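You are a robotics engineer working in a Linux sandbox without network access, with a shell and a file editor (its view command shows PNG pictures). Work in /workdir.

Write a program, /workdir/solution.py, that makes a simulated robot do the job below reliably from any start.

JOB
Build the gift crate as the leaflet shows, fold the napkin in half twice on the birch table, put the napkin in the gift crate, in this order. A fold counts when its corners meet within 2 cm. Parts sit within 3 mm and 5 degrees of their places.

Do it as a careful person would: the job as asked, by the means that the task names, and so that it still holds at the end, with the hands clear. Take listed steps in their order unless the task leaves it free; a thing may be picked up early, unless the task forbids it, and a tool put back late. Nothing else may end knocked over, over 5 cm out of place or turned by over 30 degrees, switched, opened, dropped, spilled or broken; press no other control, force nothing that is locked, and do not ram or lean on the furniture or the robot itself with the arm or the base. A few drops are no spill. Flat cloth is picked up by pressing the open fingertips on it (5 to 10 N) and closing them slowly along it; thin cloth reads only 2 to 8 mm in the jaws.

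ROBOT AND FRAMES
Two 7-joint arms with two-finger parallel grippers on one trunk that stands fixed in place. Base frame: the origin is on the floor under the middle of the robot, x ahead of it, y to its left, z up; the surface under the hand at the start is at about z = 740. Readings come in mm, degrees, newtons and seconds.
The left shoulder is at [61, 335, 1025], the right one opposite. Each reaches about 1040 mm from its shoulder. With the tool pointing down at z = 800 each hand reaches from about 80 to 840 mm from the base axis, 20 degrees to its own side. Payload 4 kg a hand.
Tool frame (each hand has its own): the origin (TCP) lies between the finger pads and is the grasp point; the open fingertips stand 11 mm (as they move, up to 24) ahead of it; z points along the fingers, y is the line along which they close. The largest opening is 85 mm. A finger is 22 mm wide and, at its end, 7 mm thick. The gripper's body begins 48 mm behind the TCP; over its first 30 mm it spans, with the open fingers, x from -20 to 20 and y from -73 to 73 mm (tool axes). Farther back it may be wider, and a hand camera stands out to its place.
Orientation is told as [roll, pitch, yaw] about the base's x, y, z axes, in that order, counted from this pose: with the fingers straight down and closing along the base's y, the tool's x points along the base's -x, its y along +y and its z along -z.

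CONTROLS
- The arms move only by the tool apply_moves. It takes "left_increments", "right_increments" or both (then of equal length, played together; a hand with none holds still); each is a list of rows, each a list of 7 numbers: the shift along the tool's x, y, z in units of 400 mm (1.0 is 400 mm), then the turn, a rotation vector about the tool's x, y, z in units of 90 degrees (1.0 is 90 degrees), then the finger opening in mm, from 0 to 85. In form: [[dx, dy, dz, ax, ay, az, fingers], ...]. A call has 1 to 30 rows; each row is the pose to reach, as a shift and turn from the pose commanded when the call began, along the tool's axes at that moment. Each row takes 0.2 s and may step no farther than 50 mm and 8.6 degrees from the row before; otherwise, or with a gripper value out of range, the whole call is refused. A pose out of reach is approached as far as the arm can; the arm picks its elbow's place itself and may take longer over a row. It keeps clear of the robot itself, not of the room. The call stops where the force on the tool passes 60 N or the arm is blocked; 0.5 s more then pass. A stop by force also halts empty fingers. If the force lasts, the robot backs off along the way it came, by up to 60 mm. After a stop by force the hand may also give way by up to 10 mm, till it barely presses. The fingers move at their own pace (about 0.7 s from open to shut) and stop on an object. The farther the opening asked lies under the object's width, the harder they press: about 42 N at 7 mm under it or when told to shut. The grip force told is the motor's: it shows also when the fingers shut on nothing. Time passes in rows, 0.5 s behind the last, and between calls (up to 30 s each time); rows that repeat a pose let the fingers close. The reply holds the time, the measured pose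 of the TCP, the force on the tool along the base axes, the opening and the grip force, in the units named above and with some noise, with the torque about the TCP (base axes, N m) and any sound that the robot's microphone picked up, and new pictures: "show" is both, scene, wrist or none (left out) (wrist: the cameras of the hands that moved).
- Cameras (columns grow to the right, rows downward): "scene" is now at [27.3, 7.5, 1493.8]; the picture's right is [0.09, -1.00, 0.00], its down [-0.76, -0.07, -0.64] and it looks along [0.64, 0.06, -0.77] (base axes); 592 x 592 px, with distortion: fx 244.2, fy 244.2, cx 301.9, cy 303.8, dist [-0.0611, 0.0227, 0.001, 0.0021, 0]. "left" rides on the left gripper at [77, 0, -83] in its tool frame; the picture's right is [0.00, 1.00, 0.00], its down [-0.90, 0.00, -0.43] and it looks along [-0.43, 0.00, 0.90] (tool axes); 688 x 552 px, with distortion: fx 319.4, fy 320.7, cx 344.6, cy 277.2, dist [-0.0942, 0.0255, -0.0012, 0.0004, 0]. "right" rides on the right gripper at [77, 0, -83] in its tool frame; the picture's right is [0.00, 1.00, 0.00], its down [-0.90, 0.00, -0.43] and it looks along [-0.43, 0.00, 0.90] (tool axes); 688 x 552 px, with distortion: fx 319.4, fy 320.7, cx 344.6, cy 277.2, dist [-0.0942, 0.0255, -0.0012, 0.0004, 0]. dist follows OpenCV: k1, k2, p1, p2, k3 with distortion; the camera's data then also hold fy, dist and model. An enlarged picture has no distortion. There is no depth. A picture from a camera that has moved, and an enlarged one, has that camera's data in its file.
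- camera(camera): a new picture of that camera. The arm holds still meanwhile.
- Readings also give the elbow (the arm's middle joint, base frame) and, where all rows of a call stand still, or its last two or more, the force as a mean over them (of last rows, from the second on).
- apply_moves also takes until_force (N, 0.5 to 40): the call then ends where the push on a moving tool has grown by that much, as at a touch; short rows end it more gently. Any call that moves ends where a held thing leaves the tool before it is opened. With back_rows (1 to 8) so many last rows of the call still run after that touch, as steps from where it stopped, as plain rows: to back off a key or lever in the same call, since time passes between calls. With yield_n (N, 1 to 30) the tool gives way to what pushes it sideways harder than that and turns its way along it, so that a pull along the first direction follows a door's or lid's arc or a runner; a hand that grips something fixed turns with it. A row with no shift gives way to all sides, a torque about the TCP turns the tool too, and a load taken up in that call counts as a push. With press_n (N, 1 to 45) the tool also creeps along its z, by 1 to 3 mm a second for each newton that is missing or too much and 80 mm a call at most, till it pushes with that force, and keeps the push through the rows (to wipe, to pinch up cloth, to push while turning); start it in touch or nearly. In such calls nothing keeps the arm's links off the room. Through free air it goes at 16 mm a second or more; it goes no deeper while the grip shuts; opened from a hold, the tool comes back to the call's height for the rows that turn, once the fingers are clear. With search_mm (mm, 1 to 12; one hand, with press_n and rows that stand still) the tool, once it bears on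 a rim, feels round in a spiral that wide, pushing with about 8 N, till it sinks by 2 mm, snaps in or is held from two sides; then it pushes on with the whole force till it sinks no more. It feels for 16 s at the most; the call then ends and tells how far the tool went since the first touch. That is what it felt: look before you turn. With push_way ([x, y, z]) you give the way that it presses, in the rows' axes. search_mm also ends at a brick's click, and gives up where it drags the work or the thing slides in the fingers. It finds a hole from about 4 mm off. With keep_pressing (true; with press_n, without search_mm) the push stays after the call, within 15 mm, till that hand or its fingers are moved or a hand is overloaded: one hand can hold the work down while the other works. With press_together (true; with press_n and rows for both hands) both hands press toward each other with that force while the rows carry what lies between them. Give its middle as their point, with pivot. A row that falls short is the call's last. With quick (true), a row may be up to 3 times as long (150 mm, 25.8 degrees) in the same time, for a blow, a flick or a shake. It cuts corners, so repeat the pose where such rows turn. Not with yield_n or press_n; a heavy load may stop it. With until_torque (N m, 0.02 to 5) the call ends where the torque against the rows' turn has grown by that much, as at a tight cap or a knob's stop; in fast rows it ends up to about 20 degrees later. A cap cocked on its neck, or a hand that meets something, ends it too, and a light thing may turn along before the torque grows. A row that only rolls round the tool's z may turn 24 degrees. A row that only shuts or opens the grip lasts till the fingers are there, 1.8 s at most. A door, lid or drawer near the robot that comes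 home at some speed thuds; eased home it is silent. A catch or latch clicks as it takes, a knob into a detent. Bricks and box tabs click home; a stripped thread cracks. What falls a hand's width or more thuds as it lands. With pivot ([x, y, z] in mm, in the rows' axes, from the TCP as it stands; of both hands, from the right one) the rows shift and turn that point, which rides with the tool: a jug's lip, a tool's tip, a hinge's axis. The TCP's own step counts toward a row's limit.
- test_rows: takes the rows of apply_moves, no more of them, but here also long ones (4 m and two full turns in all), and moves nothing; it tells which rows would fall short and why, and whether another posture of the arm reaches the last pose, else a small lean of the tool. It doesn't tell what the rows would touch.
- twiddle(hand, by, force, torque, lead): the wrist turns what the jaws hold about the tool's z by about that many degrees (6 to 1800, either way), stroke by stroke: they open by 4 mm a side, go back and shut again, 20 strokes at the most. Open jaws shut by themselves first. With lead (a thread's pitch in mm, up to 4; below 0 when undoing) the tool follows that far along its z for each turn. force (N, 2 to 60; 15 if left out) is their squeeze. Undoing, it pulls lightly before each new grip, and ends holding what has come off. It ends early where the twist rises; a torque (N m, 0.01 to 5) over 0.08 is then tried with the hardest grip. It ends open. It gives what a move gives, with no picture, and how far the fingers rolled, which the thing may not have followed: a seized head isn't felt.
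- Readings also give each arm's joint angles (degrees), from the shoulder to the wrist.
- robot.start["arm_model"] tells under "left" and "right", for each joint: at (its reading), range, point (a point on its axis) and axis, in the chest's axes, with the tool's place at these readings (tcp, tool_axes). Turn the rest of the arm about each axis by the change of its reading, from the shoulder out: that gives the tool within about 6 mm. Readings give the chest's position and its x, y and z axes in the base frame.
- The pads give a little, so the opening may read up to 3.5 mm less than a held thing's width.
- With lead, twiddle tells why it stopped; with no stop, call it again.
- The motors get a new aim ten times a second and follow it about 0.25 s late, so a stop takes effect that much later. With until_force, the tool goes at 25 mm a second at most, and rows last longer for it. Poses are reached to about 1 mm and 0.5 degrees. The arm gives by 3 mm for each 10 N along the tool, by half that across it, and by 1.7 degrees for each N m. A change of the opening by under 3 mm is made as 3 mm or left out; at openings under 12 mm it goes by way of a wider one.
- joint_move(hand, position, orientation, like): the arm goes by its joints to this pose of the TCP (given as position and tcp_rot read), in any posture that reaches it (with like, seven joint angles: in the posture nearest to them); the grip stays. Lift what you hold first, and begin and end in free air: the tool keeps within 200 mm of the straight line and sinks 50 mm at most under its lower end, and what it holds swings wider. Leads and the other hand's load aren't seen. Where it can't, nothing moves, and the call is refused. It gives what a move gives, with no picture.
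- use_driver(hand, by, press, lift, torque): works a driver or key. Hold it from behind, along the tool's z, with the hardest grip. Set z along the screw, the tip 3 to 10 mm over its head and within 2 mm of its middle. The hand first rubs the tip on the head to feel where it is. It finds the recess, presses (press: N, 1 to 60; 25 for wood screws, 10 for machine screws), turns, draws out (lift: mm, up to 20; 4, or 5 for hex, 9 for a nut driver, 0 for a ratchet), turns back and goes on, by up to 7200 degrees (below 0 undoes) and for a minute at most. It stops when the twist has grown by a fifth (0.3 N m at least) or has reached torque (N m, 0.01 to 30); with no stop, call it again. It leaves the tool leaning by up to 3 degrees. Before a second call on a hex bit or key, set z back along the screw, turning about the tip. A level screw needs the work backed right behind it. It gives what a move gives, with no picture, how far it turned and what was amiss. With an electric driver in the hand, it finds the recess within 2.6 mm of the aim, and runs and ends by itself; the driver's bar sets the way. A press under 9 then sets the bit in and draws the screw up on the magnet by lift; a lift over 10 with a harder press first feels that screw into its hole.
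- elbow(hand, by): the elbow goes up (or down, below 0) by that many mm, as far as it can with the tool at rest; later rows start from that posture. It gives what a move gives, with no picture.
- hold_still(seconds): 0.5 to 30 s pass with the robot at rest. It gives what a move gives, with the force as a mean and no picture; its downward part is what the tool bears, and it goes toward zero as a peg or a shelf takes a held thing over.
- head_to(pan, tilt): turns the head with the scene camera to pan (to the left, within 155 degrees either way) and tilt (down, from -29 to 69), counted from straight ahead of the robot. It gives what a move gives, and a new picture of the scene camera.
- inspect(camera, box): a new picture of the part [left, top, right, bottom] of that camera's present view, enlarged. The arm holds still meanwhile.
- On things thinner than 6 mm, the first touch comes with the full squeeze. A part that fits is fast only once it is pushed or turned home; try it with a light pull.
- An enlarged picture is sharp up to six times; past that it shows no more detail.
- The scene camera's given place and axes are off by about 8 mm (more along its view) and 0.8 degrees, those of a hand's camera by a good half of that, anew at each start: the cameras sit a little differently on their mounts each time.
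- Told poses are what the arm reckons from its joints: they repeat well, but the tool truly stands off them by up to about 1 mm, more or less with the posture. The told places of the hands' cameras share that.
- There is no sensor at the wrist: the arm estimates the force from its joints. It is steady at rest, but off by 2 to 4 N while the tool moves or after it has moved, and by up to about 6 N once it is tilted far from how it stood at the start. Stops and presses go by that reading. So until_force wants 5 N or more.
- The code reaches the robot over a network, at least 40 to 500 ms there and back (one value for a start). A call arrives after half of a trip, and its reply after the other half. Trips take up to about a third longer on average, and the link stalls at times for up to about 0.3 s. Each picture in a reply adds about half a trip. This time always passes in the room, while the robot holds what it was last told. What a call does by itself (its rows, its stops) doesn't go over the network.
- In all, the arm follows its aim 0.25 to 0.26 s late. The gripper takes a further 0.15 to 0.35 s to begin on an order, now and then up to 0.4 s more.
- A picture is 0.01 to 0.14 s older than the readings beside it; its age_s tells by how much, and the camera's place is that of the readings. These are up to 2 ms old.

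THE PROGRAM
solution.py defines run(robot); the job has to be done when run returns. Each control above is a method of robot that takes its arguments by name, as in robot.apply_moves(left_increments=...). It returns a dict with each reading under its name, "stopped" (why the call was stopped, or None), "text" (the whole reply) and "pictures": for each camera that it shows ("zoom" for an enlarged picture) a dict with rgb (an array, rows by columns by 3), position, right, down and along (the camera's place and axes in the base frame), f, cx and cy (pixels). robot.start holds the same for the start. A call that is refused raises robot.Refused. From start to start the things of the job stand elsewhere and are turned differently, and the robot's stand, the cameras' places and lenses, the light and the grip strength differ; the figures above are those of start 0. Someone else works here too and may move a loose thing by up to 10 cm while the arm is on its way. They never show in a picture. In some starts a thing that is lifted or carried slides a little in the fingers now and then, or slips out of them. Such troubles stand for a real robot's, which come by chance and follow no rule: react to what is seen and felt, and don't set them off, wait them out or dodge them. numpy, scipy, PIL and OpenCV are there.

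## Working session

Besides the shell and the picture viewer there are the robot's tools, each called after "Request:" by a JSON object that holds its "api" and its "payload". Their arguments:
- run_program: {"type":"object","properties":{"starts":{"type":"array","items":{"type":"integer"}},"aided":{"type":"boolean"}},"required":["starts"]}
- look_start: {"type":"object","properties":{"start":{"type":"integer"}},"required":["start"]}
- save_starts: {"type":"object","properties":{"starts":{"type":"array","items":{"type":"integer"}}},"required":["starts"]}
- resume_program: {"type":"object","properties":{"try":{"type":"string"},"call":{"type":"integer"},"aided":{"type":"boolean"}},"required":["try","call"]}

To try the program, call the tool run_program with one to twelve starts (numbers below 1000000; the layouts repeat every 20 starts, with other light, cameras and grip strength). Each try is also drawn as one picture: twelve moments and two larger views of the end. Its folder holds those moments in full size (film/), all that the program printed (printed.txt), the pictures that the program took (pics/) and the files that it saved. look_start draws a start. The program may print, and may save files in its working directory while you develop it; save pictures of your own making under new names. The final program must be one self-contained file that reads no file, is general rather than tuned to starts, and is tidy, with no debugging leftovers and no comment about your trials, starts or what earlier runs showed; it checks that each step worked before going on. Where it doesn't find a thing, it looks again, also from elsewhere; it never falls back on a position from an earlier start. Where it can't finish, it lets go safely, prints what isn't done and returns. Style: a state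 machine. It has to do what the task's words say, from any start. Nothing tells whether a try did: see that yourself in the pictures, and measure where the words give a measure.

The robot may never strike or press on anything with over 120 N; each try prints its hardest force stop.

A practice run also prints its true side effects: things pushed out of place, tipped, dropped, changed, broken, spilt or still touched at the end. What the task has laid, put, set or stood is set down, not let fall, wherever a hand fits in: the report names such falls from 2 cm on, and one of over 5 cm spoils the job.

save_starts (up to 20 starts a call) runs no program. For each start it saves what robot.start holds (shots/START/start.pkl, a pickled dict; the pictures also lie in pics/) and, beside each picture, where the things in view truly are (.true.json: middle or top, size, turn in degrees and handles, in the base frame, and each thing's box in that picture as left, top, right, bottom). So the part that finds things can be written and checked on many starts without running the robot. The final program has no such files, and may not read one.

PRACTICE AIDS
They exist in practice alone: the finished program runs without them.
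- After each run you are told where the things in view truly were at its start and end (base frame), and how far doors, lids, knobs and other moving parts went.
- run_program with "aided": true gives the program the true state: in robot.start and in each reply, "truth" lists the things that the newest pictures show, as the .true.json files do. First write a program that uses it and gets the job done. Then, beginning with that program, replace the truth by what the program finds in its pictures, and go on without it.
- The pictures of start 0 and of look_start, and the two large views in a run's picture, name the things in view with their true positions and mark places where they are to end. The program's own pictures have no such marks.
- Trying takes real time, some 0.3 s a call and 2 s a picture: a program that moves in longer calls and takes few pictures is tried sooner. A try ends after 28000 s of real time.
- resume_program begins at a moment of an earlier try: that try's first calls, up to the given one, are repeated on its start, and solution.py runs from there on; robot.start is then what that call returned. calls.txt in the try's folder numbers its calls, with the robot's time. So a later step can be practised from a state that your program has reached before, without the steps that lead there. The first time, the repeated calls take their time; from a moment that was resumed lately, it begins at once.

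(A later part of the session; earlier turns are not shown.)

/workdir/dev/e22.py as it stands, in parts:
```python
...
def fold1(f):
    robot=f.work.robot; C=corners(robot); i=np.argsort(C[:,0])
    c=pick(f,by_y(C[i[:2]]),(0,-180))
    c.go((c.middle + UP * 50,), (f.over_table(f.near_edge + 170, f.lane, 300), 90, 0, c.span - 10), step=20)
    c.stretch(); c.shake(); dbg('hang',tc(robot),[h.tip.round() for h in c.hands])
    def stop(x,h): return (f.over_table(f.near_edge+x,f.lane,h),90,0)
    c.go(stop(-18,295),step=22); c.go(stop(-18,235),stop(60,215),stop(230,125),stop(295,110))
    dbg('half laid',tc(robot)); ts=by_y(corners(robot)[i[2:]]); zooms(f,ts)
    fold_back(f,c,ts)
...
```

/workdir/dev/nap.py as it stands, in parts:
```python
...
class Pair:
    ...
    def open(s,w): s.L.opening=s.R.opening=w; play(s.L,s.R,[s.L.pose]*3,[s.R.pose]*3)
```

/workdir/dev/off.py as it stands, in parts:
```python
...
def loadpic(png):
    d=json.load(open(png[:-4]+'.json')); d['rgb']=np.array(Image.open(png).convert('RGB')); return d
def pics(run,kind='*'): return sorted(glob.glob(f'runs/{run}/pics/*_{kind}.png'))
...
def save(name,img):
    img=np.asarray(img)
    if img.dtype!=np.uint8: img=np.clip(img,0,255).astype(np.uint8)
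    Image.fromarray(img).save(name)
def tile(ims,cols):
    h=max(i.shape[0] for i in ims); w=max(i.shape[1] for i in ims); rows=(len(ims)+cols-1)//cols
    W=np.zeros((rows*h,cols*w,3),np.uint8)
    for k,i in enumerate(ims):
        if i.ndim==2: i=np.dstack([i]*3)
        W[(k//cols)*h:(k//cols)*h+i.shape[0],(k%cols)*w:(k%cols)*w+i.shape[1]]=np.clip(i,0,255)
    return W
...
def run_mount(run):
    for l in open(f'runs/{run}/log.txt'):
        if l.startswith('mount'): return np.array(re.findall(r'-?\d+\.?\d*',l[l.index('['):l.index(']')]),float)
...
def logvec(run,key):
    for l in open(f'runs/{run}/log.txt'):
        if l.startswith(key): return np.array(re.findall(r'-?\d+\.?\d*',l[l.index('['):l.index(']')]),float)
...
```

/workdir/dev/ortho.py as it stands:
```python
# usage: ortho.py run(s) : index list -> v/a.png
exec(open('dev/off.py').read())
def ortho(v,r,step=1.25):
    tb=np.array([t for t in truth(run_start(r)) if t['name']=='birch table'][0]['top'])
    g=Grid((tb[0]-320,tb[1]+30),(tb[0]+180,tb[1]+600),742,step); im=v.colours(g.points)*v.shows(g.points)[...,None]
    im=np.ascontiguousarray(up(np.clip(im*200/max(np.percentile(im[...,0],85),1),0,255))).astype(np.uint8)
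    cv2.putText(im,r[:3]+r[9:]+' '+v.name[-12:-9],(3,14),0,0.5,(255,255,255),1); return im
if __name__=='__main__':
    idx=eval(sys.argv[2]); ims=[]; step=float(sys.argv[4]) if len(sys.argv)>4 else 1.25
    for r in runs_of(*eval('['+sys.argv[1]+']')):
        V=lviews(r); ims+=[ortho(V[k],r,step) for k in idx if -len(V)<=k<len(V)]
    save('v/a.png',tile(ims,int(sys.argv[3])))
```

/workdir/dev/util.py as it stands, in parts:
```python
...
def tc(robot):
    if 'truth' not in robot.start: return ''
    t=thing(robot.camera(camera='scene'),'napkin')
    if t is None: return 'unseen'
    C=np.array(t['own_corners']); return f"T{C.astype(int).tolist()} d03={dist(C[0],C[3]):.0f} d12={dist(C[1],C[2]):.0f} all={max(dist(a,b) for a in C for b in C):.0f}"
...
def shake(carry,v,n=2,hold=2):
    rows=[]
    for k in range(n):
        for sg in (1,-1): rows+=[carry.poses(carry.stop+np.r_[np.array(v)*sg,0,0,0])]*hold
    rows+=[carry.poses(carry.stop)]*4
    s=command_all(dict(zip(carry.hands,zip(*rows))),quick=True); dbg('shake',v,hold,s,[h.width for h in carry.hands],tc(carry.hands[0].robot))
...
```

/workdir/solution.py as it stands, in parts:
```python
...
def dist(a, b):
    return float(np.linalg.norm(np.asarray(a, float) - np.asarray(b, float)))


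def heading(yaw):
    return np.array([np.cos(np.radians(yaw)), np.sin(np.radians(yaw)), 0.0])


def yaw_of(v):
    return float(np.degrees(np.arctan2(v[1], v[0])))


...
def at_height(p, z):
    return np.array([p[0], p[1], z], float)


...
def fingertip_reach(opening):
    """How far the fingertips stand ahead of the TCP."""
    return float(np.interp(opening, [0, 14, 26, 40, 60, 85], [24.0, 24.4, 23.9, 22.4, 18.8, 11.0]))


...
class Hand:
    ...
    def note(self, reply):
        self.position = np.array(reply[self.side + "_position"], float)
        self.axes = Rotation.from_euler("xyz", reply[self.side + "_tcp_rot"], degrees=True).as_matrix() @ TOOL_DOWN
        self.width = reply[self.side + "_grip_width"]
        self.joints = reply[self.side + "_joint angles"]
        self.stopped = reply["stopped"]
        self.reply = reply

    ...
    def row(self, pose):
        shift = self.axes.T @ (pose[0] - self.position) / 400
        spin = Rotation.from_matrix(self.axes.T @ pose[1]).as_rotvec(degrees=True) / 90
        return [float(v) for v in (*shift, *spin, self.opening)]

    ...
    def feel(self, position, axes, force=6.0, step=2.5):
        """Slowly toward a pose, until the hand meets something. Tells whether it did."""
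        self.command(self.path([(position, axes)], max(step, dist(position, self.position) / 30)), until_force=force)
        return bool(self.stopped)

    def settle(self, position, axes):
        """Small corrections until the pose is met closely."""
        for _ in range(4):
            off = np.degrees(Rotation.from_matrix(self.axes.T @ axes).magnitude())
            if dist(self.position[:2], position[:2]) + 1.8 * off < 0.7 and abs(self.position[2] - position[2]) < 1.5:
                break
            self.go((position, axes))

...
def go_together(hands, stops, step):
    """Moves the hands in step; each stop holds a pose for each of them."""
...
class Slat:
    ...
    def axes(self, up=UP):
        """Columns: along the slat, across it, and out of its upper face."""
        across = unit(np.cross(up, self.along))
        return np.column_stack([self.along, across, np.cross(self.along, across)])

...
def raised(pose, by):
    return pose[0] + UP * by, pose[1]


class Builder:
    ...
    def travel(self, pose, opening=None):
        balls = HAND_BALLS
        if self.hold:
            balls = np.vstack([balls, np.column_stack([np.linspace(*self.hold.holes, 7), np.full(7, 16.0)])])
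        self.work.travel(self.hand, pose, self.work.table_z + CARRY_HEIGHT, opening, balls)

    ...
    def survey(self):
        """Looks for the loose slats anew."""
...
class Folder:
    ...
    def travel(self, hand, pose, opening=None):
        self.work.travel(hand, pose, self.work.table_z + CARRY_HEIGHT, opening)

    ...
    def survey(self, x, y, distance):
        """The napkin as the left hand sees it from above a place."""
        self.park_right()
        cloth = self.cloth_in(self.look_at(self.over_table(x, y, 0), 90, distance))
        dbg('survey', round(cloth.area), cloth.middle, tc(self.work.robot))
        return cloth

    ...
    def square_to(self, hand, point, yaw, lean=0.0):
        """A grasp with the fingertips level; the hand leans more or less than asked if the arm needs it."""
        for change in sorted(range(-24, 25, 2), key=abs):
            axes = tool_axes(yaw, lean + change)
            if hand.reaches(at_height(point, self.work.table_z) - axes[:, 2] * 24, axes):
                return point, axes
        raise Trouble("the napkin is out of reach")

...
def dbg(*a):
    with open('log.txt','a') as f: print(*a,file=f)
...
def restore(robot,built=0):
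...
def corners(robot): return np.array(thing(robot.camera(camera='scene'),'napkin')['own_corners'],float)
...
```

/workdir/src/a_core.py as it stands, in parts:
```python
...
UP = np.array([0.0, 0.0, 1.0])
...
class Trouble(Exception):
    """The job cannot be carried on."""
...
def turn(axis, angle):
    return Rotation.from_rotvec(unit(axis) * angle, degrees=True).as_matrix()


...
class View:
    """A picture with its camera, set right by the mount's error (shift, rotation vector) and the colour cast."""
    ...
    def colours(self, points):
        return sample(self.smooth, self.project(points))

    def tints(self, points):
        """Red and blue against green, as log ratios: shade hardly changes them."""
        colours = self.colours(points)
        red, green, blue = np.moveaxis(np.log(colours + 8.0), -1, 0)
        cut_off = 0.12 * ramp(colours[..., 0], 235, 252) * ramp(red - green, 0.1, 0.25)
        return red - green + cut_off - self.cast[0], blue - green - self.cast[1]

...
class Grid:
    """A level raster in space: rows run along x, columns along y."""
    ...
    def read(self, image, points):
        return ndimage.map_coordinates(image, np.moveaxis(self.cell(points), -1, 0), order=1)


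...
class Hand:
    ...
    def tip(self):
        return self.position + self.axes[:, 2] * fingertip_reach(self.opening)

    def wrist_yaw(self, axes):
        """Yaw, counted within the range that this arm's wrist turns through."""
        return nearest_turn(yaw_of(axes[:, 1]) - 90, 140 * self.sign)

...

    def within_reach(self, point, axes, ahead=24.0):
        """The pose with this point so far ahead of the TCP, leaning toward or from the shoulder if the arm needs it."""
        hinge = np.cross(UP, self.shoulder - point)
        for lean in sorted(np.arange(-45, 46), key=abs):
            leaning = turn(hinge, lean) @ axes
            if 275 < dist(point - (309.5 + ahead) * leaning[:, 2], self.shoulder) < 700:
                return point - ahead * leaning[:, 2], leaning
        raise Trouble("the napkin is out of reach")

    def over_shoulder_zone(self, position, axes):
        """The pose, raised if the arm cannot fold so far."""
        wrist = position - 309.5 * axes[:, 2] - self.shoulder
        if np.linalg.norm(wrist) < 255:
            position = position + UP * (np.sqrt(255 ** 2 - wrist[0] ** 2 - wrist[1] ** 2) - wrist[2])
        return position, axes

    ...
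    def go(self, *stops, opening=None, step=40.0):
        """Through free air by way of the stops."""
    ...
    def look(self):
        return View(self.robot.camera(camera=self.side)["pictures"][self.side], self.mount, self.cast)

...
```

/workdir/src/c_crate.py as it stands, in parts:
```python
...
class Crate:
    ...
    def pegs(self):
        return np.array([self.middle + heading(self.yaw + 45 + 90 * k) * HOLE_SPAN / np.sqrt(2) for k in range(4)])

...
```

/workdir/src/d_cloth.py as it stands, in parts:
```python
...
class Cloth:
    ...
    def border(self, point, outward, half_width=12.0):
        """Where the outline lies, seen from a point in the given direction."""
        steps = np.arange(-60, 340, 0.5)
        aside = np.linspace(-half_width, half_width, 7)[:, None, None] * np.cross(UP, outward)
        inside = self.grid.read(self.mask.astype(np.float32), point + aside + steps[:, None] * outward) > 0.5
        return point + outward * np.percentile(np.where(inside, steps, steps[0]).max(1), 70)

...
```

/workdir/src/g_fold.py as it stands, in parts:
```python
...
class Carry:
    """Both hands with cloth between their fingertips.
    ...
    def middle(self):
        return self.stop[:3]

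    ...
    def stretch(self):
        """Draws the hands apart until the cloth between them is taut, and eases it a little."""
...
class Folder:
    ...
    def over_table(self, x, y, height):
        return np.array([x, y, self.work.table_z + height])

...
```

View /workdir/v/a.png

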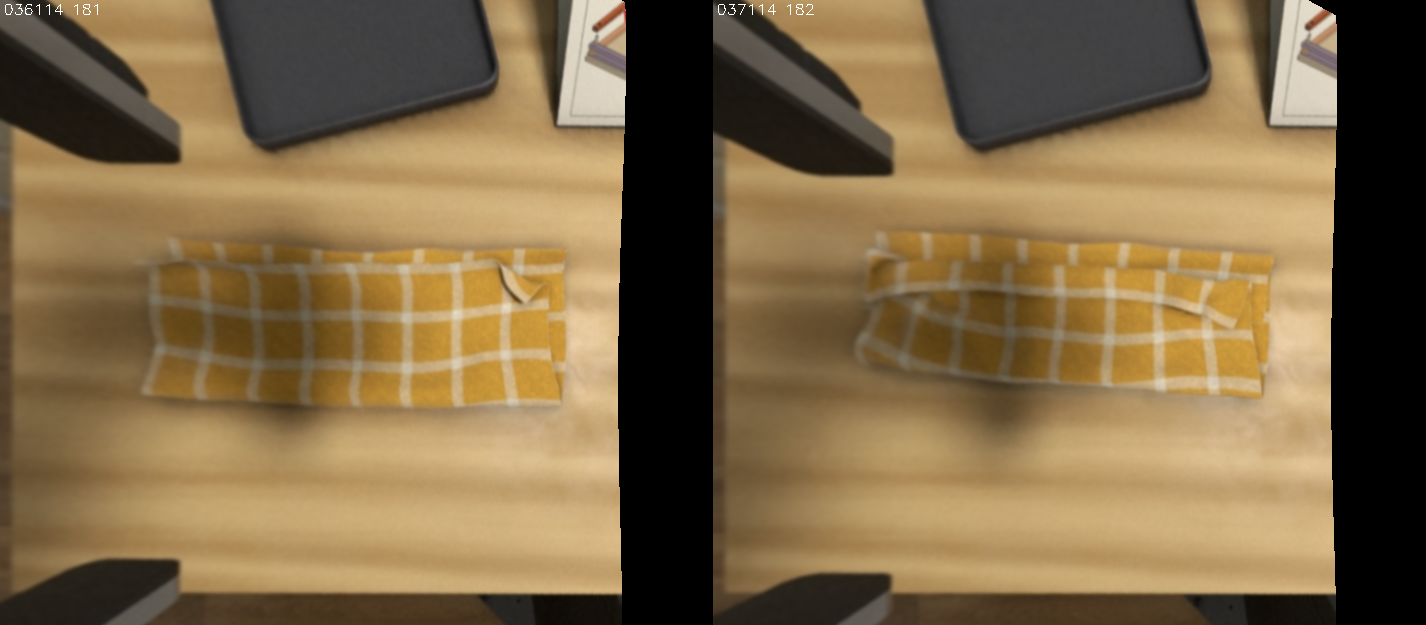

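```bash
cd /workdir; cat > dev/e24.py <<'E'
def edge_pinch(f,cs,d,op,yaws=(0,-180),leans=(0,0),sides=(12,12),still=True):
    L,R=f.left,f.right; robot=f.work.robot; yaw=yaw_of(cs[0]-cs[1]); a,s=heading(yaw-90),heading(yaw)
    g={h:f.square_to(h,c+a*(d-op/2)-s*h.sign*sd,yaw+y,ln) for h,c,y,ln,sd in zip((L,R),cs,yaws,leans,sides)}
    poses={h:(at_height(p,f.work.table_z)-ax[:,2]*fingertip_reach(op),ax) for h,(p,ax) in g.items()}
    for h,p in poses.items():
        if dist(h.position[:2],p[0][:2])>80: f.travel(h,raised(p,60),op)
        h.opening=op
    go_together((L,R),[[raised(p,30) for p in poses.values()],[raised(p,9) for p in poses.values()]],20)
    for h,p in poses.items(): h.settle(*raised(p,9)); h.feel(*raised(p,-8),5)
    rows={h:[] for h in poses}
    for x in (op,*np.arange(op,11,-3),0,0,0):
        for h in poses:
            h.opening=float(x); rows[h].append(h.row((h.position+a*(op-x)/2*still,h.axes)))
    r=robot.apply_moves(**{h.side+'_increments':rows[h] for h in poses},press_n=7)
    for h in poses: h.note(r)
    return a
def iron(f,out,op=24,by=40):
    H=(f.left,f.right); rows={h:[] for h in H}
    for x,m in [(12,4),(op,op/2),(op,op/2),(op,op/2)]+[(op,op/2+k) for k in np.arange(5,by+1,5)]:
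        for h in H: h.opening=float(x); rows[h].append(h.row((h.position+out*m,h.axes)))
    r=f.work.robot.apply_moves(**{h.side+'_increments':rows[h] for h in H})
    for h in H: h.note(r)
    go_together(H,[[raised(h.pose,40) for h in H]],10)
def run(robot):
    w,f=restore(robot); L,R=w.left,w.right
    C=corners(robot); i=np.argsort(C[:,0])[:2]; i=i[np.argsort(-C[i,1])]
    def rel(C): return [(c-h.tip).round().tolist() for h,c in zip((L,R),C)]
    for d,op,still in TRIALS:
        cs=corners(robot)[i]; a=edge_pinch(f,cs,d,op,still=still); t0=[h.tip for h in (L,R)]; ws=L.width,R.width
        try: go_together((L,R),[[raised(h.pose,30) for h in (L,R)]],10)
        except Interrupted as e: dbg('lost',e)
        up=rel(corners(robot)[i]); w2=L.width,R.width
        go_together((L,R),[[(at_height(t+a*5,w.table_z+3.5)-h.axes[:,2]*24,h.axes) for h,t in zip((L,R),t0)]],8); t1=[h.tip for h in (L,R)]
        iron(f,-a)
        dbg(d,op,still,'w',ws,w2,'up',up,'END',[(c-t).round().tolist() for t,c in zip(t1,corners(robot)[i])],cs[:,0])
    f.survey(f.near_edge+130, f.lane - 30, 240)
E
bash dev/mk e24 031_start114; echo "TRIALS=[(30,40,1),(26,40,1),(22,40,1),(26,40,0),(22,40,0),(34,44,1),(18,36,1)]" >> solution.py
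```

```text
(no output)
```

Request:
{"api": "resume_program", "payload": {"try": "031_start114", "call": 123, "aided": true}}

```text
start 114: the program ran to its end; ended at 491 s after 120 calls; force stops 0; side effects: none; picture: runs/038_start114/film.png
truly, at the start (base frame, mm): gift crate middle [502.0, -185.0, 770.0], turned -80.0 degrees; purple slat middle [348.0, -468.0, 752.0], turned -90.0 degrees; purple slat middle [384.0, -470.0, 752.0], turned -90.0 degrees; orange slat middle [561.0, -468.0, 752.0], turned -90.0 degrees; orange slat middle [597.0, -470.0, 752.0], turned -90.0 degrees; purple slat middle [419.0, -472.0, 752.0], turned -90.0 degrees; purple slat middle [455.0, -468.0, 752.0], turned -90.0 degrees; orange slat middle [733.0, -479.0, 744.0], turned -98.0 degrees; orange slat middle [668.0, -468.0, 752.0], turned -90.0 degrees; purple slat middle [490.0, -470.0, 752.0], turned -90.0 degrees; purple slat middle [526.0, -472.0, 752.0], turned -90.0 degrees; napkin middle [757.0, 267.0, 759.0], its own corners [[659.0, 336.0, 745.0], [704.0, 160.0, 756.0], [855.0, 194.0, 745.0], [815.0, 371.0, 745.0]], 30% lying open; birch table top [598.0, -50.0, 740.0], turned -90.0 degrees; gift crate top [502.0, -185.0, 751.0], turned -80.0 degrees; slat board middle [508.0, -470.0, 744.0], turned -90.0 degrees; crate leaflet middle [766.0, -105.0, 873.0], turned -91.0 degrees
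truly, at the end (base frame, mm): gift crate middle [502.0, -185.0, 770.0], turned -80.0 degrees; purple slat middle [348.0, -468.0, 752.0], turned -90.0 degrees; purple slat middle [384.0, -470.0, 752.0], turned -90.0 degrees; orange slat middle [561.0, -468.0, 752.0], turned -90.0 degrees; orange slat middle [597.0, -470.0, 752.0], turned -90.0 degrees; purple slat middle [419.0, -472.0, 752.0], turned -90.0 degrees; purple slat middle [455.0, -468.0, 752.0], turned -90.0 degrees; orange slat middle [733.0, -479.0, 744.0], turned -98.0 degrees; orange slat middle [668.0, -468.0, 752.0], turned -90.0 degrees; purple slat middle [490.0, -470.0, 752.0], turned -90.0 degrees; purple slat middle [526.0, -472.0, 752.0], turned -90.0 degrees; napkin middle [390.0, 273.0, 736.0], its own corners [[298.0, 433.0, 684.0], [300.0, 128.0, 687.0], [437.0, 118.0, 742.0], [422.0, 430.0, 745.0]], 61% lying open; birch table top [598.0, -50.0, 740.0], turned -90.0 degrees; gift crate top [502.0, -185.0, 751.0], turned -80.0 degrees; slat board middle [508.0, -470.0, 744.0], turned -90.0 degrees; napkin tray middle [756.0, 266.0, 748.0], turned -76.0 degrees
```

```bash
cd /workdir; for r in 038; do tail -n +5 runs/$r*/log.txt | sed 's/array//g; s/  */ /g; s/\.0//g' | cut -c1-200; tail -3 runs/$r*/printed.txt; done
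```

```text
30 40 1 w (3.2, 2.5) (2.5, 2.5) up [[1, 12, 1], [-1, -12, -1]] END [[-35, 12, -3], [-32, -11, -1]] [347. 331.]
26 40 1 w (2.1, 2.5) (2.1, 2.5) up [[0, 13, 0], [-0, -12, 1]] END [[-36, 13, -2], [-33, -14, -2]] [346. 334.]
22 40 1 w (2.1, 2.5) (2.1, 2.5) up [[-1, 12, -1], [-1, -12, -1]] END [[-50, 12, -3], [-48, -12, -2]] [341. 332.]
26 40 0 w (2.1, 2.1) (2.1, 2.1) up [[0, 13, -0], [-1, -11, 0]] END [[-38, 14, -21], [-25, -14, -18]] [318. 311.]
22 40 0 w (1.5, 1.5) (1.5, 0) up [[6, 15, -18], [4, -9, -57]] END [[-5, 9, -42], [-5, -12, -34]] [292. 299.]
34 44 1 w (1.1, 2.1) (1.1, 2.1) up [[-24, 14, -41], [-36, -15, -33]] END [[-42, 10, -47], [-39, -12, -45]] [292. 303.]
18 36 1 w (2.5, 0.8) (1.5, 0.8) up [[-8, 19, -49], [-13, -13, -76]] END [[-11, 9, -59], [-23, -15, -56]] [290. 302.]
survey 54387 [397.19 263.99 742. ] T[[298, 433, 684], [300, 128, 687], [437, 118, 742], [422, 430, 745]] d03=138 d12=148 all=349
```

```bash
cd /workdir; grep -n "class Crate" -A42 src/c_crate.py; grep -n "class Stand" -A40 src/c_crate.py; grep -nE "^[A-Z_, ]+ =" src/b_slats.py src/c_crate.py
```

```text
14:class Crate:
15-    """The crate's base: the middle of its upper face, and its turn (0 when square to the robot)."""
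16-
17-    def __init__(self, middle, yaw):
18-        self.middle, self.yaw = np.array(middle, float), float(yaw)
19-
20-    def pegs(self):
21-        return np.array([self.middle + heading(self.yaw + 45 + 90 * k) * HOLE_SPAN / np.sqrt(2) for k in range(4)])
22-
23-    def place_of(self, step):
24-        colour, layer, side = LEAFLET[step]
25-        middle = self.middle + heading(self.yaw + side) * HOLE_SPAN / 2 + UP * SLAT_HEIGHT * (layer + 1)
26-        return Slat(colour, [middle + heading(self.yaw + side + 90) * HOLE_SPAN / 2 * end for end in (-1, 1)])
27-
28-    def covers(self, points, margin=0.0):
29-        offset = np.asarray(points)[..., :2] - self.middle[:2]
30-        return np.maximum(*(abs(offset @ heading(self.yaw + a)[:2]) for a in (0, 90))) < BASE_SIDE / 2 + margin
31-
32-
33-def slid_mean(image, offsets):
34-    """For each cell, the mean of the image at these offsets (in cells) from it."""
35-    offsets = np.round(offsets).astype(int)
36-    pad = int(abs(offsets).max())
37-    wide = np.pad(image, pad)
38-    rows, columns = image.shape
39-    return sum(wide[pad + r:pad + r + rows, pad + c:pad + c + columns] for r, c in offsets) / len(offsets)
40-
41-
42-def find_crate(view, grid, built, about_yaw):
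43-    """Rough pose of the crate, by its base's outline or the slats already on it, and the fit (up to 1)."""
44-    colours = view.colours(grid.points)
45-    red, blue = view.tints(grid.points)
46-    seen = view.shows(grid.points)
47-    light = colours.sum(-1) > 0.45 * np.percentile(colours.sum(-1)[seen], 80)
48-    wood = (seen & light & (red > -0.1) & (red < 0.27) & (blue < -0.07)).astype(np.float32)
49-    wood = cv2.blur(wood, (int(130 / grid.step),) * 2, borderType=cv2.BORDER_CONSTANT)
50-    slopes = np.array(np.gradient(colours, axis=(0, 1))) / (colours.mean(-1, keepdims=True) + 12)
51-    steps = range(max(0, built - 4), built)
52-    paints = [paint(view, grid.points + UP * SLAT_HEIGHT * (LEAFLET[s][1] + 1), LEAFLET[s][0]) for s in steps]
53-    shares = np.linspace(0.04, 0.96, 12)[:, None]
54-    best = (-1.0, None)
55-    for yaw in about_yaw + np.arange(-45, 45, 1.5):
56-        terms = []
163:class Stand:
164-    """The leaflet, which stands like a tent: the right end of its front foot, and its turn."""
165-
166-    def __init__(self, corner, yaw):
167-        self.corner, self.axes = np.array(corner, float), turn(UP, yaw)
168-
169-    def gap_to(self, points):
170-        x, y, z = np.moveaxis((points - self.corner) @ self.axes, -1, 0)
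171-        out, up = unit([STAND_HEIGHT, STAND_DEPTH / 2])
172-        face = np.maximum((abs(x - STAND_DEPTH / 2) - STAND_DEPTH / 2) * out + z * up, z - STAND_HEIGHT)
173-        return np.hypot(np.maximum(face, 0), np.maximum(abs(y - STAND_WIDTH / 2) - STAND_WIDTH / 2, 0))
174-
175-    def gap_to_hand(self, position, axes, balls=HAND_BALLS):
176-        return float((self.gap_to(position + balls[:, :3] @ axes.T) - balls[:, 3]).min())
177-
178-    def in_front(self, position, room=140.0):
179-        """The nearest point with that much room to the line of the front foot."""
180-        return position - self.axes[:, 0] * max(0.0, (position - self.corner) @ self.axes[:, 0] + room)
181-
182-
183-def paper(red, blue):
184-    return ramp(abs(red), 0.17, 0.11) * ramp(abs(blue), 0.18, 0.11)
185-
186-
187-def find_stand(views, table_z):
188-    """The leaflet by its lower and right edges, where paper meets wood, and by its print; with the fit (up to 1)."""
189-    feet = np.linspace(15, STAND_WIDTH / 2, 8)[:, None] * [0, 1, 0]
190-    sides = np.linspace(12, 100, 6)[:, None] * UP_FACE
191-    face = (sides[:, None] + feet).reshape(-1, 3)
192-    best = np.array([640.0, -220.0, 0.0])
193-    for span, step, yaws, margin in ((210, 7, np.arange(-15, 16, 3.0), 9), (12, 1.5, np.arange(-3, 3.1, 0.75), 3)):
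194-        on_paper = np.concatenate([feet + margin * UP_FACE, sides + [0, margin, 0]])
195-        on_wood = np.concatenate([feet - [margin, 0, 0], sides - [0, margin, 0]])
196-        corners = Grid(best - span, best + span, table_z, step).points.reshape(-1, 1, 3)
197-        fits = np.zeros((len(yaws), len(corners)))
198-        for fit, yaw in zip(fits, best[2] + yaws):
199-            inner, outer, print_ = (corners + points @ turn(UP, yaw).T for points in (on_paper, on_wood, face))
200-            edges = inked = 0.0
201-            for view in views:
202-                (red, blue), (_, wood_blue) = view.tints(inner), view.tints(outer)
203-                edges = np.maximum(edges, ramp(blue - wood_blue, 0.03, 0.2) * paper(red, blue) * view.shows(inner))
src/b_slats.py:5:SLAT_LENGTH, SLAT_WIDTH, SLAT_HEIGHT = 235.0, 14.0, 9.0
src/b_slats.py:6:HOLE_RADIUS, HOLE_SPAN = 3.8, 208.0
src/b_slats.py:7:BOARD_HEIGHT = 8.0
src/b_slats.py:8:SPOKES = np.array([heading(angle)[:2] for angle in np.arange(0, 360, 12)])
src/c_crate.py:5:BASE_SIDE, BASE_HEIGHT = 236.0, 11.0
src/c_crate.py:6:PEG_RADIUS, PEG_HEIGHT, PEG_TIP_RADIUS, PEG_TAPER = 2.8, 49.0, 1.4, 4.0
src/c_crate.py:9:LEAFLET = [(colour, layer, side)
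src/c_crate.py:155:STAND_WIDTH, STAND_DEPTH, STAND_HEIGHT = 420.0, 193.0, 265.0
src/c_crate.py:156:UP_FACE = unit([STAND_DEPTH / 2, 0, STAND_HEIGHT])
src/c_crate.py:159:HAND_BALLS = np.array([[0, 0, 0, 25], [0, -43, -62, 23], [0, 43, -62, 23], [77, 0, -95, 30],
```

```bash
cd /workdir; python3 - <<'E'
import re
s=open('src/a_core.py').read()
old=s[s.index("    def within_reach("):s.index("    def over_shoulder_zone(")]
new='''    def within_reach(self, point, axes, ahead=24.0):
        """The pose with this point so far ahead of the TCP, leaning and turned as far as the arm needs it."""
        bend = self.sign * (self.wrist_yaw(axes) - yaw_of(point - self.shoulder))
        axes = turn(UP, self.sign * (np.clip(bend, 8, 322) - bend)) @ axes
        hinge = np.cross(UP, self.shoulder - point)
        for lean in sorted(np.arange(-55, 56), key=abs):
            leaning = turn(hinge, lean) @ axes
            if 265 < dist(point - (309.5 + ahead) * leaning[:, 2], self.shoulder) < 712:
                return point - ahead * leaning[:, 2], leaning
        raise Trouble("the napkin is out of reach")

'''
open('src/a_core.py','w').write(s.replace(old,new))
E
cat > dev/e25.py <<'E'
def hover(f,poses,opening):
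    room=max(0,300-(poses[f.left][0][1]-poses[f.right][0][1]))/2
    for h,(p,ax) in poses.items():
        f.travel(h,h.within_reach(at_height(p,f.work.table_z+100)+[0,h.sign*room,0],ax,0),opening)
    go_together(list(poses),[[raised(p,60) for p in poses.values()]],25)
def edge_pinch(f,cs,d,op,yaws,leans=(0,0),sides=(13,13)):
    L,R=f.left,f.right; robot=f.work.robot; yaw=yaw_of(cs[0]-cs[1]); a,s=heading(yaw-90),heading(yaw)
    g={h:f.square_to(h,c+a*(d-op/2)-s*h.sign*sd,yaw+y,ln) for h,c,y,ln,sd in zip((L,R),cs,yaws,leans,sides)}
    poses={h:(at_height(p,f.work.table_z)-ax[:,2]*fingertip_reach(op),ax) for h,(p,ax) in g.items()}
    hover(f,poses,op); L.look(); R.look()
    go_together((L,R),[[raised(p,12) for p in poses.values()]],20)
    for h,p in poses.items(): h.settle(*raised(p,12)); h.feel(*raised(p,-8),5)
    dbg('touch',[h.tip.round(1) for h in poses])
    rows={h:[] for h in poses}
    for x in (op,*np.arange(op,11,-3),0,0,0):
        for h in poses:
            h.opening=float(x); rows[h].append(h.row((h.position+a*(op-x)/2,h.axes)))
    r=robot.apply_moves(**{h.side+'_increments':rows[h] for h in poses},press_n=7)
    for h in poses: h.note(r)
    dbg('pinch',[h.tip.round() for h in poses],L.width,R.width,tc(robot))
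    return Carry(L,R)
def iron(f,out,op=24,by=36,up=4):
    H=(f.left,f.right); rows={h:[] for h in H}
    for x,m,z in [(12,4,0),(op,op/2,0),(op,op/2,up/2),(op,op/2,up)]+[(op,op/2+k,up) for k in np.arange(4,by+1,4)]:
        for h in H: h.opening=float(x); rows[h].append(h.row((h.position+out*m+UP*z,h.axes)))
    r=f.work.robot.apply_moves(**{h.side+'_increments':rows[h] for h in H})
    for h in H: h.note(r)
    go_together(H,[[raised(h.pose,70) for h in H]],14)
def fold_back(f,c,get,d,thick):
    robot=f.work.robot
    def s(ts,x,h):
        yaw=yaw_of(ts[0]-ts[1]); return (at_height(np.mean(ts,0),f.work.table_z)+heading(yaw-90)*x+UP*h,yaw)
    ts=get(); c.go(s(ts,160,160-d),s(ts,d+45,48),step=12)
    for h in c.hands: h.look()
    ts=get(); dbg('near',tc(robot),[h.tip.round() for h in c.hands])
    c.go(s(ts,d+8,12+thick),s(ts,d,2+thick),step=6)
    dbg('landed',tc(robot),[h.tip.round() for h in c.hands])
    iron(f,-heading(c.stop[3]-90))
    dbg('FOLDED',tc(robot))
def by(C,k): return C[np.argsort(-C[:,k])]
def fold1(f):
    robot=f.work.robot; C=corners(robot); i=np.argsort(C[:,0]); d=28
    c=edge_pinch(f,by(C[i[:2]],1),d,44,(0,-180))
    c.go((c.middle + UP * 50,), (f.over_table(f.near_edge + 170, f.lane, 315), 90, 0, c.span - 10), step=20)
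    c.stretch(); c.shake(); dbg('hang',tc(robot),[h.tip.round() for h in c.hands])
    def stop(x,h): return (f.over_table(f.near_edge+x,f.lane,h),90,0)
    c.go(stop(-18,315),step=22); c.go(stop(-18,255),stop(60,235),stop(230,140),stop(295,125))
    dbg('half laid',tc(robot))
    for h in c.hands: h.look()
    fold_back(f,c,lambda: by(corners(robot)[i[2:]],1),d,2)
def ends(f):
    C=corners(f.work.robot); i=np.argsort(C[:,1]); return C,i
def fold2(f):
    robot=f.work.robot; C,i=ends(f); d=30
    cloth=f.survey(f.near_edge + 170, f.lane - 30, 270)
    n=C[i[:2]].mean(0); n[0]=C[i[:2],0].max(); yaw=yaw_of(C[i[2:]].mean(0)-C[i[:2]].mean(0)); a=heading(yaw); out=heading(yaw-90)
    far=cloth.border(n+a*25,out); far=cloth.border(far-out*20,-a)+out*20
    dbg('end',n,far)
    c=edge_pinch(f,np.array([n,n+out*((far-n)@out)]),d,48,(180,0),(0,6))
    x=c.middle[0]; y=f.work.crate.pegs()[:,1].max()+20+75
    c.go((c.middle+UP*60+a*20,),(f.over_table(x,y+40,315),180),step=20)
    c.stretch(); dbg('hang',tc(robot),[h.tip.round() for h in c.hands])
    c.go((f.over_table(x,y-40,305),),(f.over_table(x,y-10,280),),(f.over_table(x,y+150,160),),(f.over_table(x,y+220,125),))
    dbg('half laid',tc(robot))
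    for h in c.hands: h.look()
    span=c.span+4+26
    def get():
        P=corners(robot)[i[2:]]; n=P.mean(0); n[0]=P[:,0].mean()+(C[i[:2],0].max()-C[i[:2],0].mean()); return np.array([n,n+[span,0,0]])
    fold_back(f,c,get,d,4)
def run(robot):
    w,f=restore(robot)
    fold1(f)
    fold2(f)
    f.survey(f.near_edge + 170, f.lane - 90, 220)
E
bash dev/mk e25 031_start114,031_start117,031_start101
```

```text
(no output)
```

Request:
{"api": "resume_program", "payload": {"try": "031_start114", "call": 96, "aided": true}}

```text
start 114: the program crashed; ended at 339 s after 63 calls; force stops 0; side effects: gift napkin is still touched; picture: runs/039_start114/film.png
truly, at the start (base frame, mm): gift crate middle [502.0, -185.0, 770.0], turned -80.0 degrees; purple slat middle [348.0, -468.0, 752.0], turned -90.0 degrees; purple slat middle [384.0, -470.0, 752.0], turned -90.0 degrees; orange slat middle [561.0, -468.0, 752.0], turned -90.0 degrees; orange slat middle [597.0, -470.0, 752.0], turned -90.0 degrees; purple slat middle [419.0, -472.0, 752.0], turned -90.0 degrees; purple slat middle [455.0, -468.0, 752.0], turned -90.0 degrees; orange slat middle [733.0, -479.0, 744.0], turned -98.0 degrees; orange slat middle [668.0, -468.0, 752.0], turned -90.0 degrees; purple slat middle [490.0, -470.0, 752.0], turned -90.0 degrees; purple slat middle [526.0, -472.0, 752.0], turned -90.0 degrees; napkin middle [757.0, 267.0, 759.0], its own corners [[659.0, 336.0, 745.0], [704.0, 160.0, 756.0], [855.0, 194.0, 745.0], [815.0, 371.0, 745.0]], 30% lying open; birch table top [598.0, -50.0, 740.0], turned -90.0 degrees; gift crate top [502.0, -185.0, 751.0], turned -80.0 degrees; slat board middle [508.0, -470.0, 744.0], turned -90.0 degrees; crate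 leaflet middle [766.0, -105.0, 873.0], turned -91.0 degrees
truly, at the end (base frame, mm): gift crate middle [502.0, -185.0, 770.0], turned -80.0 degrees; purple slat middle [348.0, -468.0, 752.0], turned -90.0 degrees; purple slat middle [384.0, -470.0, 752.0], turned -90.0 degrees; orange slat middle [561.0, -468.0, 752.0], turned -90.0 degrees; orange slat middle [597.0, -470.0, 752.0], turned -90.0 degrees; purple slat middle [419.0, -472.0, 752.0], turned -90.0 degrees; purple slat middle [455.0, -468.0, 752.0], turned -90.0 degrees; orange slat middle [733.0, -479.0, 744.0], turned -98.0 degrees; orange slat middle [668.0, -468.0, 752.0], turned -90.0 degrees; purple slat middle [490.0, -470.0, 752.0], turned -90.0 degrees; purple slat middle [526.0, -472.0, 752.0], turned -90.0 degrees; napkin middle [458.0, 260.0, 756.0], its own corners [[356.0, 407.0, 743.0], [462.0, 111.0, 741.0], [411.0, 110.0, 829.0], [388.0, 397.0, 743.0]], 43% lying open; birch table top [598.0, -50.0, 740.0], turned -90.0 degrees; gift crate top [502.0, -185.0, 751.0], turned -80.0 degrees; napkin tray middle [756.0, 266.0, 748.0], turned -76.0 degrees; crate leaflet middle [766.0, -105.0, 873.0], turned -91.0 degrees
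Traceback (most recent call last):
  File "solution.py", line 1746, in run
    fold2(f)
    ~~~~~^^^
  File "solution.py", line 1734, in fold2
    c.go((c.middle+UP*60+a*20,),(f.over_table(x,y+40,315),180),step=20)
    ~~~~^^^^^^^^^^^^^^^^^^^^^^^^^^^^^^^^^^^^^^^^^^^^^^^^^^^^^^^^^^^^^^^
  File "solution.py", line 1287, in go
    go_together(self.hands, poses, step)
    ~~~~~~~~~~~^^^^^^^^^^^^^^^^^^^^^^^^^
  File "solution.py", line 358, in go_together
    raise Interrupted("an arm fell short")
<run_path>.Interrupted: an arm fell short
```

Request:
{"api": "resume_program", "payload": {"try": "031_start101", "call": 96, "aided": true}}

```text
start 101: the program crashed; ended at 264 s after 62 calls; force stops 0; side effects: gift napkin is still touched; picture: runs/040_start101/film.png
truly, at the start (base frame, mm): gift crate middle [400.0, -20.0, 770.0], turned -73.0 degrees; purple slat middle [218.0, -189.0, 744.0], turned -89.0 degrees; purple slat middle [284.0, -320.0, 752.0], turned -90.0 degrees; orange slat middle [461.0, -318.0, 752.0], turned -90.0 degrees; orange slat middle [497.0, -320.0, 752.0], turned -90.0 degrees; purple slat middle [319.0, -322.0, 752.0], turned -90.0 degrees; purple slat middle [355.0, -318.0, 752.0], turned -90.0 degrees; orange slat middle [636.0, -317.0, 744.0], turned -90.0 degrees; orange slat middle [568.0, -318.0, 752.0], turned -90.0 degrees; purple slat middle [390.0, -320.0, 752.0], turned -90.0 degrees; purple slat middle [426.0, -322.0, 752.0], turned -90.0 degrees; napkin middle [614.0, 462.0, 759.0], its own corners [[556.0, 567.0, 745.0], [519.0, 389.0, 756.0], [669.0, 353.0, 745.0], [712.0, 530.0, 745.0]], 30% lying open; birch table top [498.0, 100.0, 740.0], turned -90.0 degrees; gift crate top [400.0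, -20.0, 751.0], turned -73.0 degrees; crate leaflet middle [669.0, 36.0, 873.0], turned -91.0 degrees; slat board middle [408.0, -320.0, 744.0], turned -90.0 degrees
truly, at the end (base frame, mm): gift crate middle [400.0, -20.0, 770.0], turned -73.0 degrees; purple slat middle [218.0, -189.0, 744.0], turned -89.0 degrees; purple slat middle [284.0, -320.0, 752.0], turned -90.0 degrees; orange slat middle [461.0, -318.0, 752.0], turned -90.0 degrees; orange slat middle [497.0, -320.0, 752.0], turned -90.0 degrees; purple slat middle [319.0, -322.0, 752.0], turned -90.0 degrees; purple slat middle [355.0, -318.0, 752.0], turned -90.0 degrees; orange slat middle [636.0, -317.0, 744.0], turned -90.0 degrees; orange slat middle [568.0, -318.0, 752.0], turned -90.0 degrees; purple slat middle [390.0, -320.0, 752.0], turned -90.0 degrees; purple slat middle [426.0, -322.0, 752.0], turned -90.0 degrees; napkin middle [341.0, 358.0, 759.0], its own corners [[228.0, 495.0, 745.0], [339.0, 210.0, 749.0], [292.0, 212.0, 815.0], [260.0, 492.0, 746.0]], 43% lying open; birch table top [498.0, 100.0, 740.0], turned -90.0 degrees; gift crate top [400.0, -20.0, 751.0], turned -73.0 degrees; napkin tray middle [613.0, 461.0, 748.0], turned -102.0 degrees; crate leaflet middle [669.0, 36.0, 873.0], turned -91.0 degrees
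Traceback (most recent call last):
  File "solution.py", line 1746, in run
    fold2(f)
    ~~~~~^^^
  File "solution.py", line 1734, in fold2
    c.go((c.middle+UP*60+a*20,),(f.over_table(x,y+40,315),180),step=20)
    ~~~~^^^^^^^^^^^^^^^^^^^^^^^^^^^^^^^^^^^^^^^^^^^^^^^^^^^^^^^^^^^^^^^
  File "solution.py", line 1287, in go
    go_together(self.hands, poses, step)
    ~~~~~~~~~~~^^^^^^^^^^^^^^^^^^^^^^^^^
  File "solution.py", line 356, in go_together
    raise Interrupted(hands[0].stopped)
<run_path>.Interrupted: stopped in row 9 (left hand): the arm was blocked (hand on the other arm); the commanded pose is now the measured one
```

```bash
cd /workdir; cat > dev/rl <<'E'
cd /workdir; for r in "$@"; do for d in runs/$(printf %03d $r)_*; do echo "## $d"; tail -n +5 $d/log.txt | sed 's/array//g; s/  */ /g; s/\.0\b//g; s/, /,/g; s/\. *\([],]\)/\1/g; s/[()]//g' | cut -c1-200; tail -3 $d/printed.txt; done; done
E
bash dev/rl 39 40; python3 dev/ortho.py 39,40 "[-5,-1]" 4 1.2
```

```text
## runs/039_start114
touch [[366.2,417,741.5],[361.7,122.4,741.3]]
pinch [[388,417,741],[384,124,741]] 2.1 2.1 T[[504,355,746],[511,130,743],[384,114,741],[388,422,741]] d03=134 d12=128 all=317
taut 298.96564744633207 [2.1,1.5] [[0.6,-3.7,-0.5],[-1.4,2,1]]
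hang T[[483,397,764],[472,115,763],[473,98,1053],[473,409,1054]] d03=290 d12=290 all=416 [[ 473,404,1055],[ 473,108,1054]]
half laid T[[377,413,743],[387,102,741],[598,99,865],[598,409,864]] d03=252 d12=245 all=403
near T[[372,414,743],[392,103,741],[460,104,787],[450,413,787]] d03=90 d12=82 all=325 [[451,408,788],[460,113,788]]
landed T[[360,416,743],[392,104,741],[420,104,744],[400,412,743]] d03=40 d12=28 all=318 [[400,407,744],[419,113,744]]
FOLDED T[[357,416,743],[392,104,741],[398,99,745],[393,406,743]] d03=37 d12=9 all=320
survey 43902 [459.4 257.11 742] T[[357,416,743],[392,104,741],[398,99,745],[393,406,743]] d03=37 d12=9 all=320
end [398. 101.5 743] [546.55 105.59 743]
touch [[411.2,107.9,742],[533.5,116.5,742.4]]
pinch [[411,130,742],[532,140,742]] 2.1 2.9 T[[359,415,743],[399,105,741],[403,130,751],[395,405,743]] d03=37 d12=27 all=313
  File "solution.py", line 358, in go_together
    raise Interrupted("an arm fell short")
<run_path>.Interrupted: an arm fell short
## runs/040_start101
touch [[267.9,453.5,741.9],[308.6,166.2,741.2]]
pinch [[290,457,742],[329,170,741]] 2 2 T[[440,516,747],[415,207,744],[331,158,741],[289,466,741]] d03=159 d12=97 all=374
taut 299.6259533866158 [2,2] [[-2.3,-4.7,-0.5],[-1.9,4.5,0.8]]
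hang T[[405,509,763],[391,201,768],[375,184,1056],[374,502,1055]] d03=294 d12=289 all=439 [[ 374,492,1055],[ 375,196,1056]]
half laid T[[275,509,746],[279,196,745],[500,183,865],[500,502,864]] d03=254 d12=252 all=414
near T[[271,511,746],[287,196,745],[352,193,789],[347,510,789]] d03=87 d12=79 all=331 [[347,501,790],[352,206,788]]
landed T[[255,510,746],[286,197,745],[315,195,744],[300,513,744]] d03=45 d12=29 all=321 [[300,503,744],[314,208,744]]
FOLDED T[[229,504,745],[290,195,742],[311,195,741],[263,504,746]] d03=34 d12=21 all=320
survey 40372 [344.47 353.54 742] T[[229,504,745],[290,195,742],[311,195,741],[263,504,746]] d03=34 d12=21 all=320
end [311. 195. 741.5] [437.88 209.66 741.5 ]
touch [[322.5,203,741.6],[422.9,221,742.7]]
pinch [[320,225,741],[418,245,742]] 2 8 T[[231,502,745],[293,225,743],[290,225,742],[263,500,747]] d03=32 d12=3 all=284
  File "solution.py", line 356, in go_together
    raise Interrupted(hands[0].stopped)
<run_path>.Interrupted: stopped in row 9 (left hand): the arm was blocked (hand on the other arm); the commanded pose is now the measured one
```

View /workdir/v/a.png

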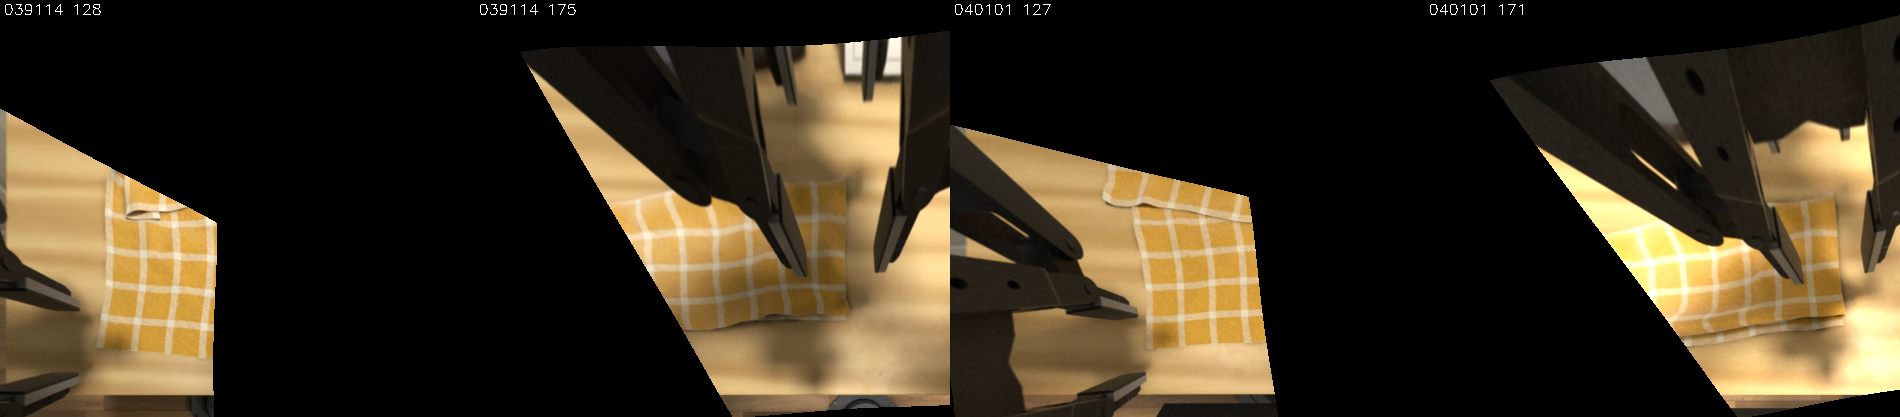

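```bash
cd /workdir; ls runs/039*/pics runs/040*/pics | grep -E "(left|right).png" | tr '\n' ' '; cat > dev/t8.py <<'E'
exec(open('dev/off.py').read())
ims=[]
for r,src,items in (('039_start114','031_start114',[('left',1,(356,430)),('right',1,(356,109)),('left',3,(372,414)),('right',3,(392,103))]),('040_start101','031_start101',[('left',1,(260,466)),('right',1,(304,152)),('left',3,(271,511)),('right',3,(287,196))])):
    for side,k,p in items:
        P=pics(r,side)[k]; m=logvec(src,'mount L') if side=='left' else run_mount(src)
        cast=logvec(src,'cast') if side=='left' else np.array(re.findall(r'-?\d+\.?\d*',open(f'runs/{src}/log.txt').readline().split('[')[-1]),float)
        v=View(loadpic(P),m,cast); g=Grid(np.array(p)-[40,55],np.array(p)+[70,55],741.5,0.5)
        im=v.colours(g.points); im=im*220/np.percentile(im[...,0],95); b=v.tints(g.points)[1]
        im=np.ascontiguousarray(im); cv2.circle(im,(110,80),3,(0,0,255),-1)
        bb=cv2.applyColorMap(np.clip((b+1)*230,0,255).astype(np.uint8),cv2.COLORMAP_TURBO)[...,::-1]
        ims.append(np.vstack([up(im),up(bb)])); print(side,np.percentile(b,[5,25,50,75,95,99]),cast)
save('v/a.png',tile(ims,8))
E
python3 dev/t8.py
```

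```text
128_left.png 129_right.png 154_left.png 155_right.png 158_left.png 159_right.png 170_left.png 175_left.png 176_right.png 127_left.png 128_right.png 149_left.png 150_right.png 153_left.png 154_right.png 165_left.png 171_left.png 172_right.png left [-0.53 -0.34 -0.31 -0.29 -0.18 -0.11] [ 0.04 -0.08]
right [-0.66 -0.31 -0.29 -0.27 -0.21 -0.16] [ 0.08 -0.12]
left [-0.71 -0.37 -0.32 -0.29 -0.18 -0.09] [ 0.04 -0.08]
right [-0.6  -0.34 -0.31 -0.28 -0.22 -0.14] [ 0.08 -0.12]
left [-0.68 -0.31 -0.27 -0.25 -0.15 -0.06] [ 0.06 -0.11]
right [-0.56 -0.3  -0.28 -0.26 -0.24 -0.18] [ 0.03 -0.08]
left [-0.7  -0.38 -0.32 -0.29 -0.18 -0.09] [ 0.06 -0.11]
right [-0.7  -0.36 -0.31 -0.28 -0.21 -0.11] [ 0.03 -0.08]
```

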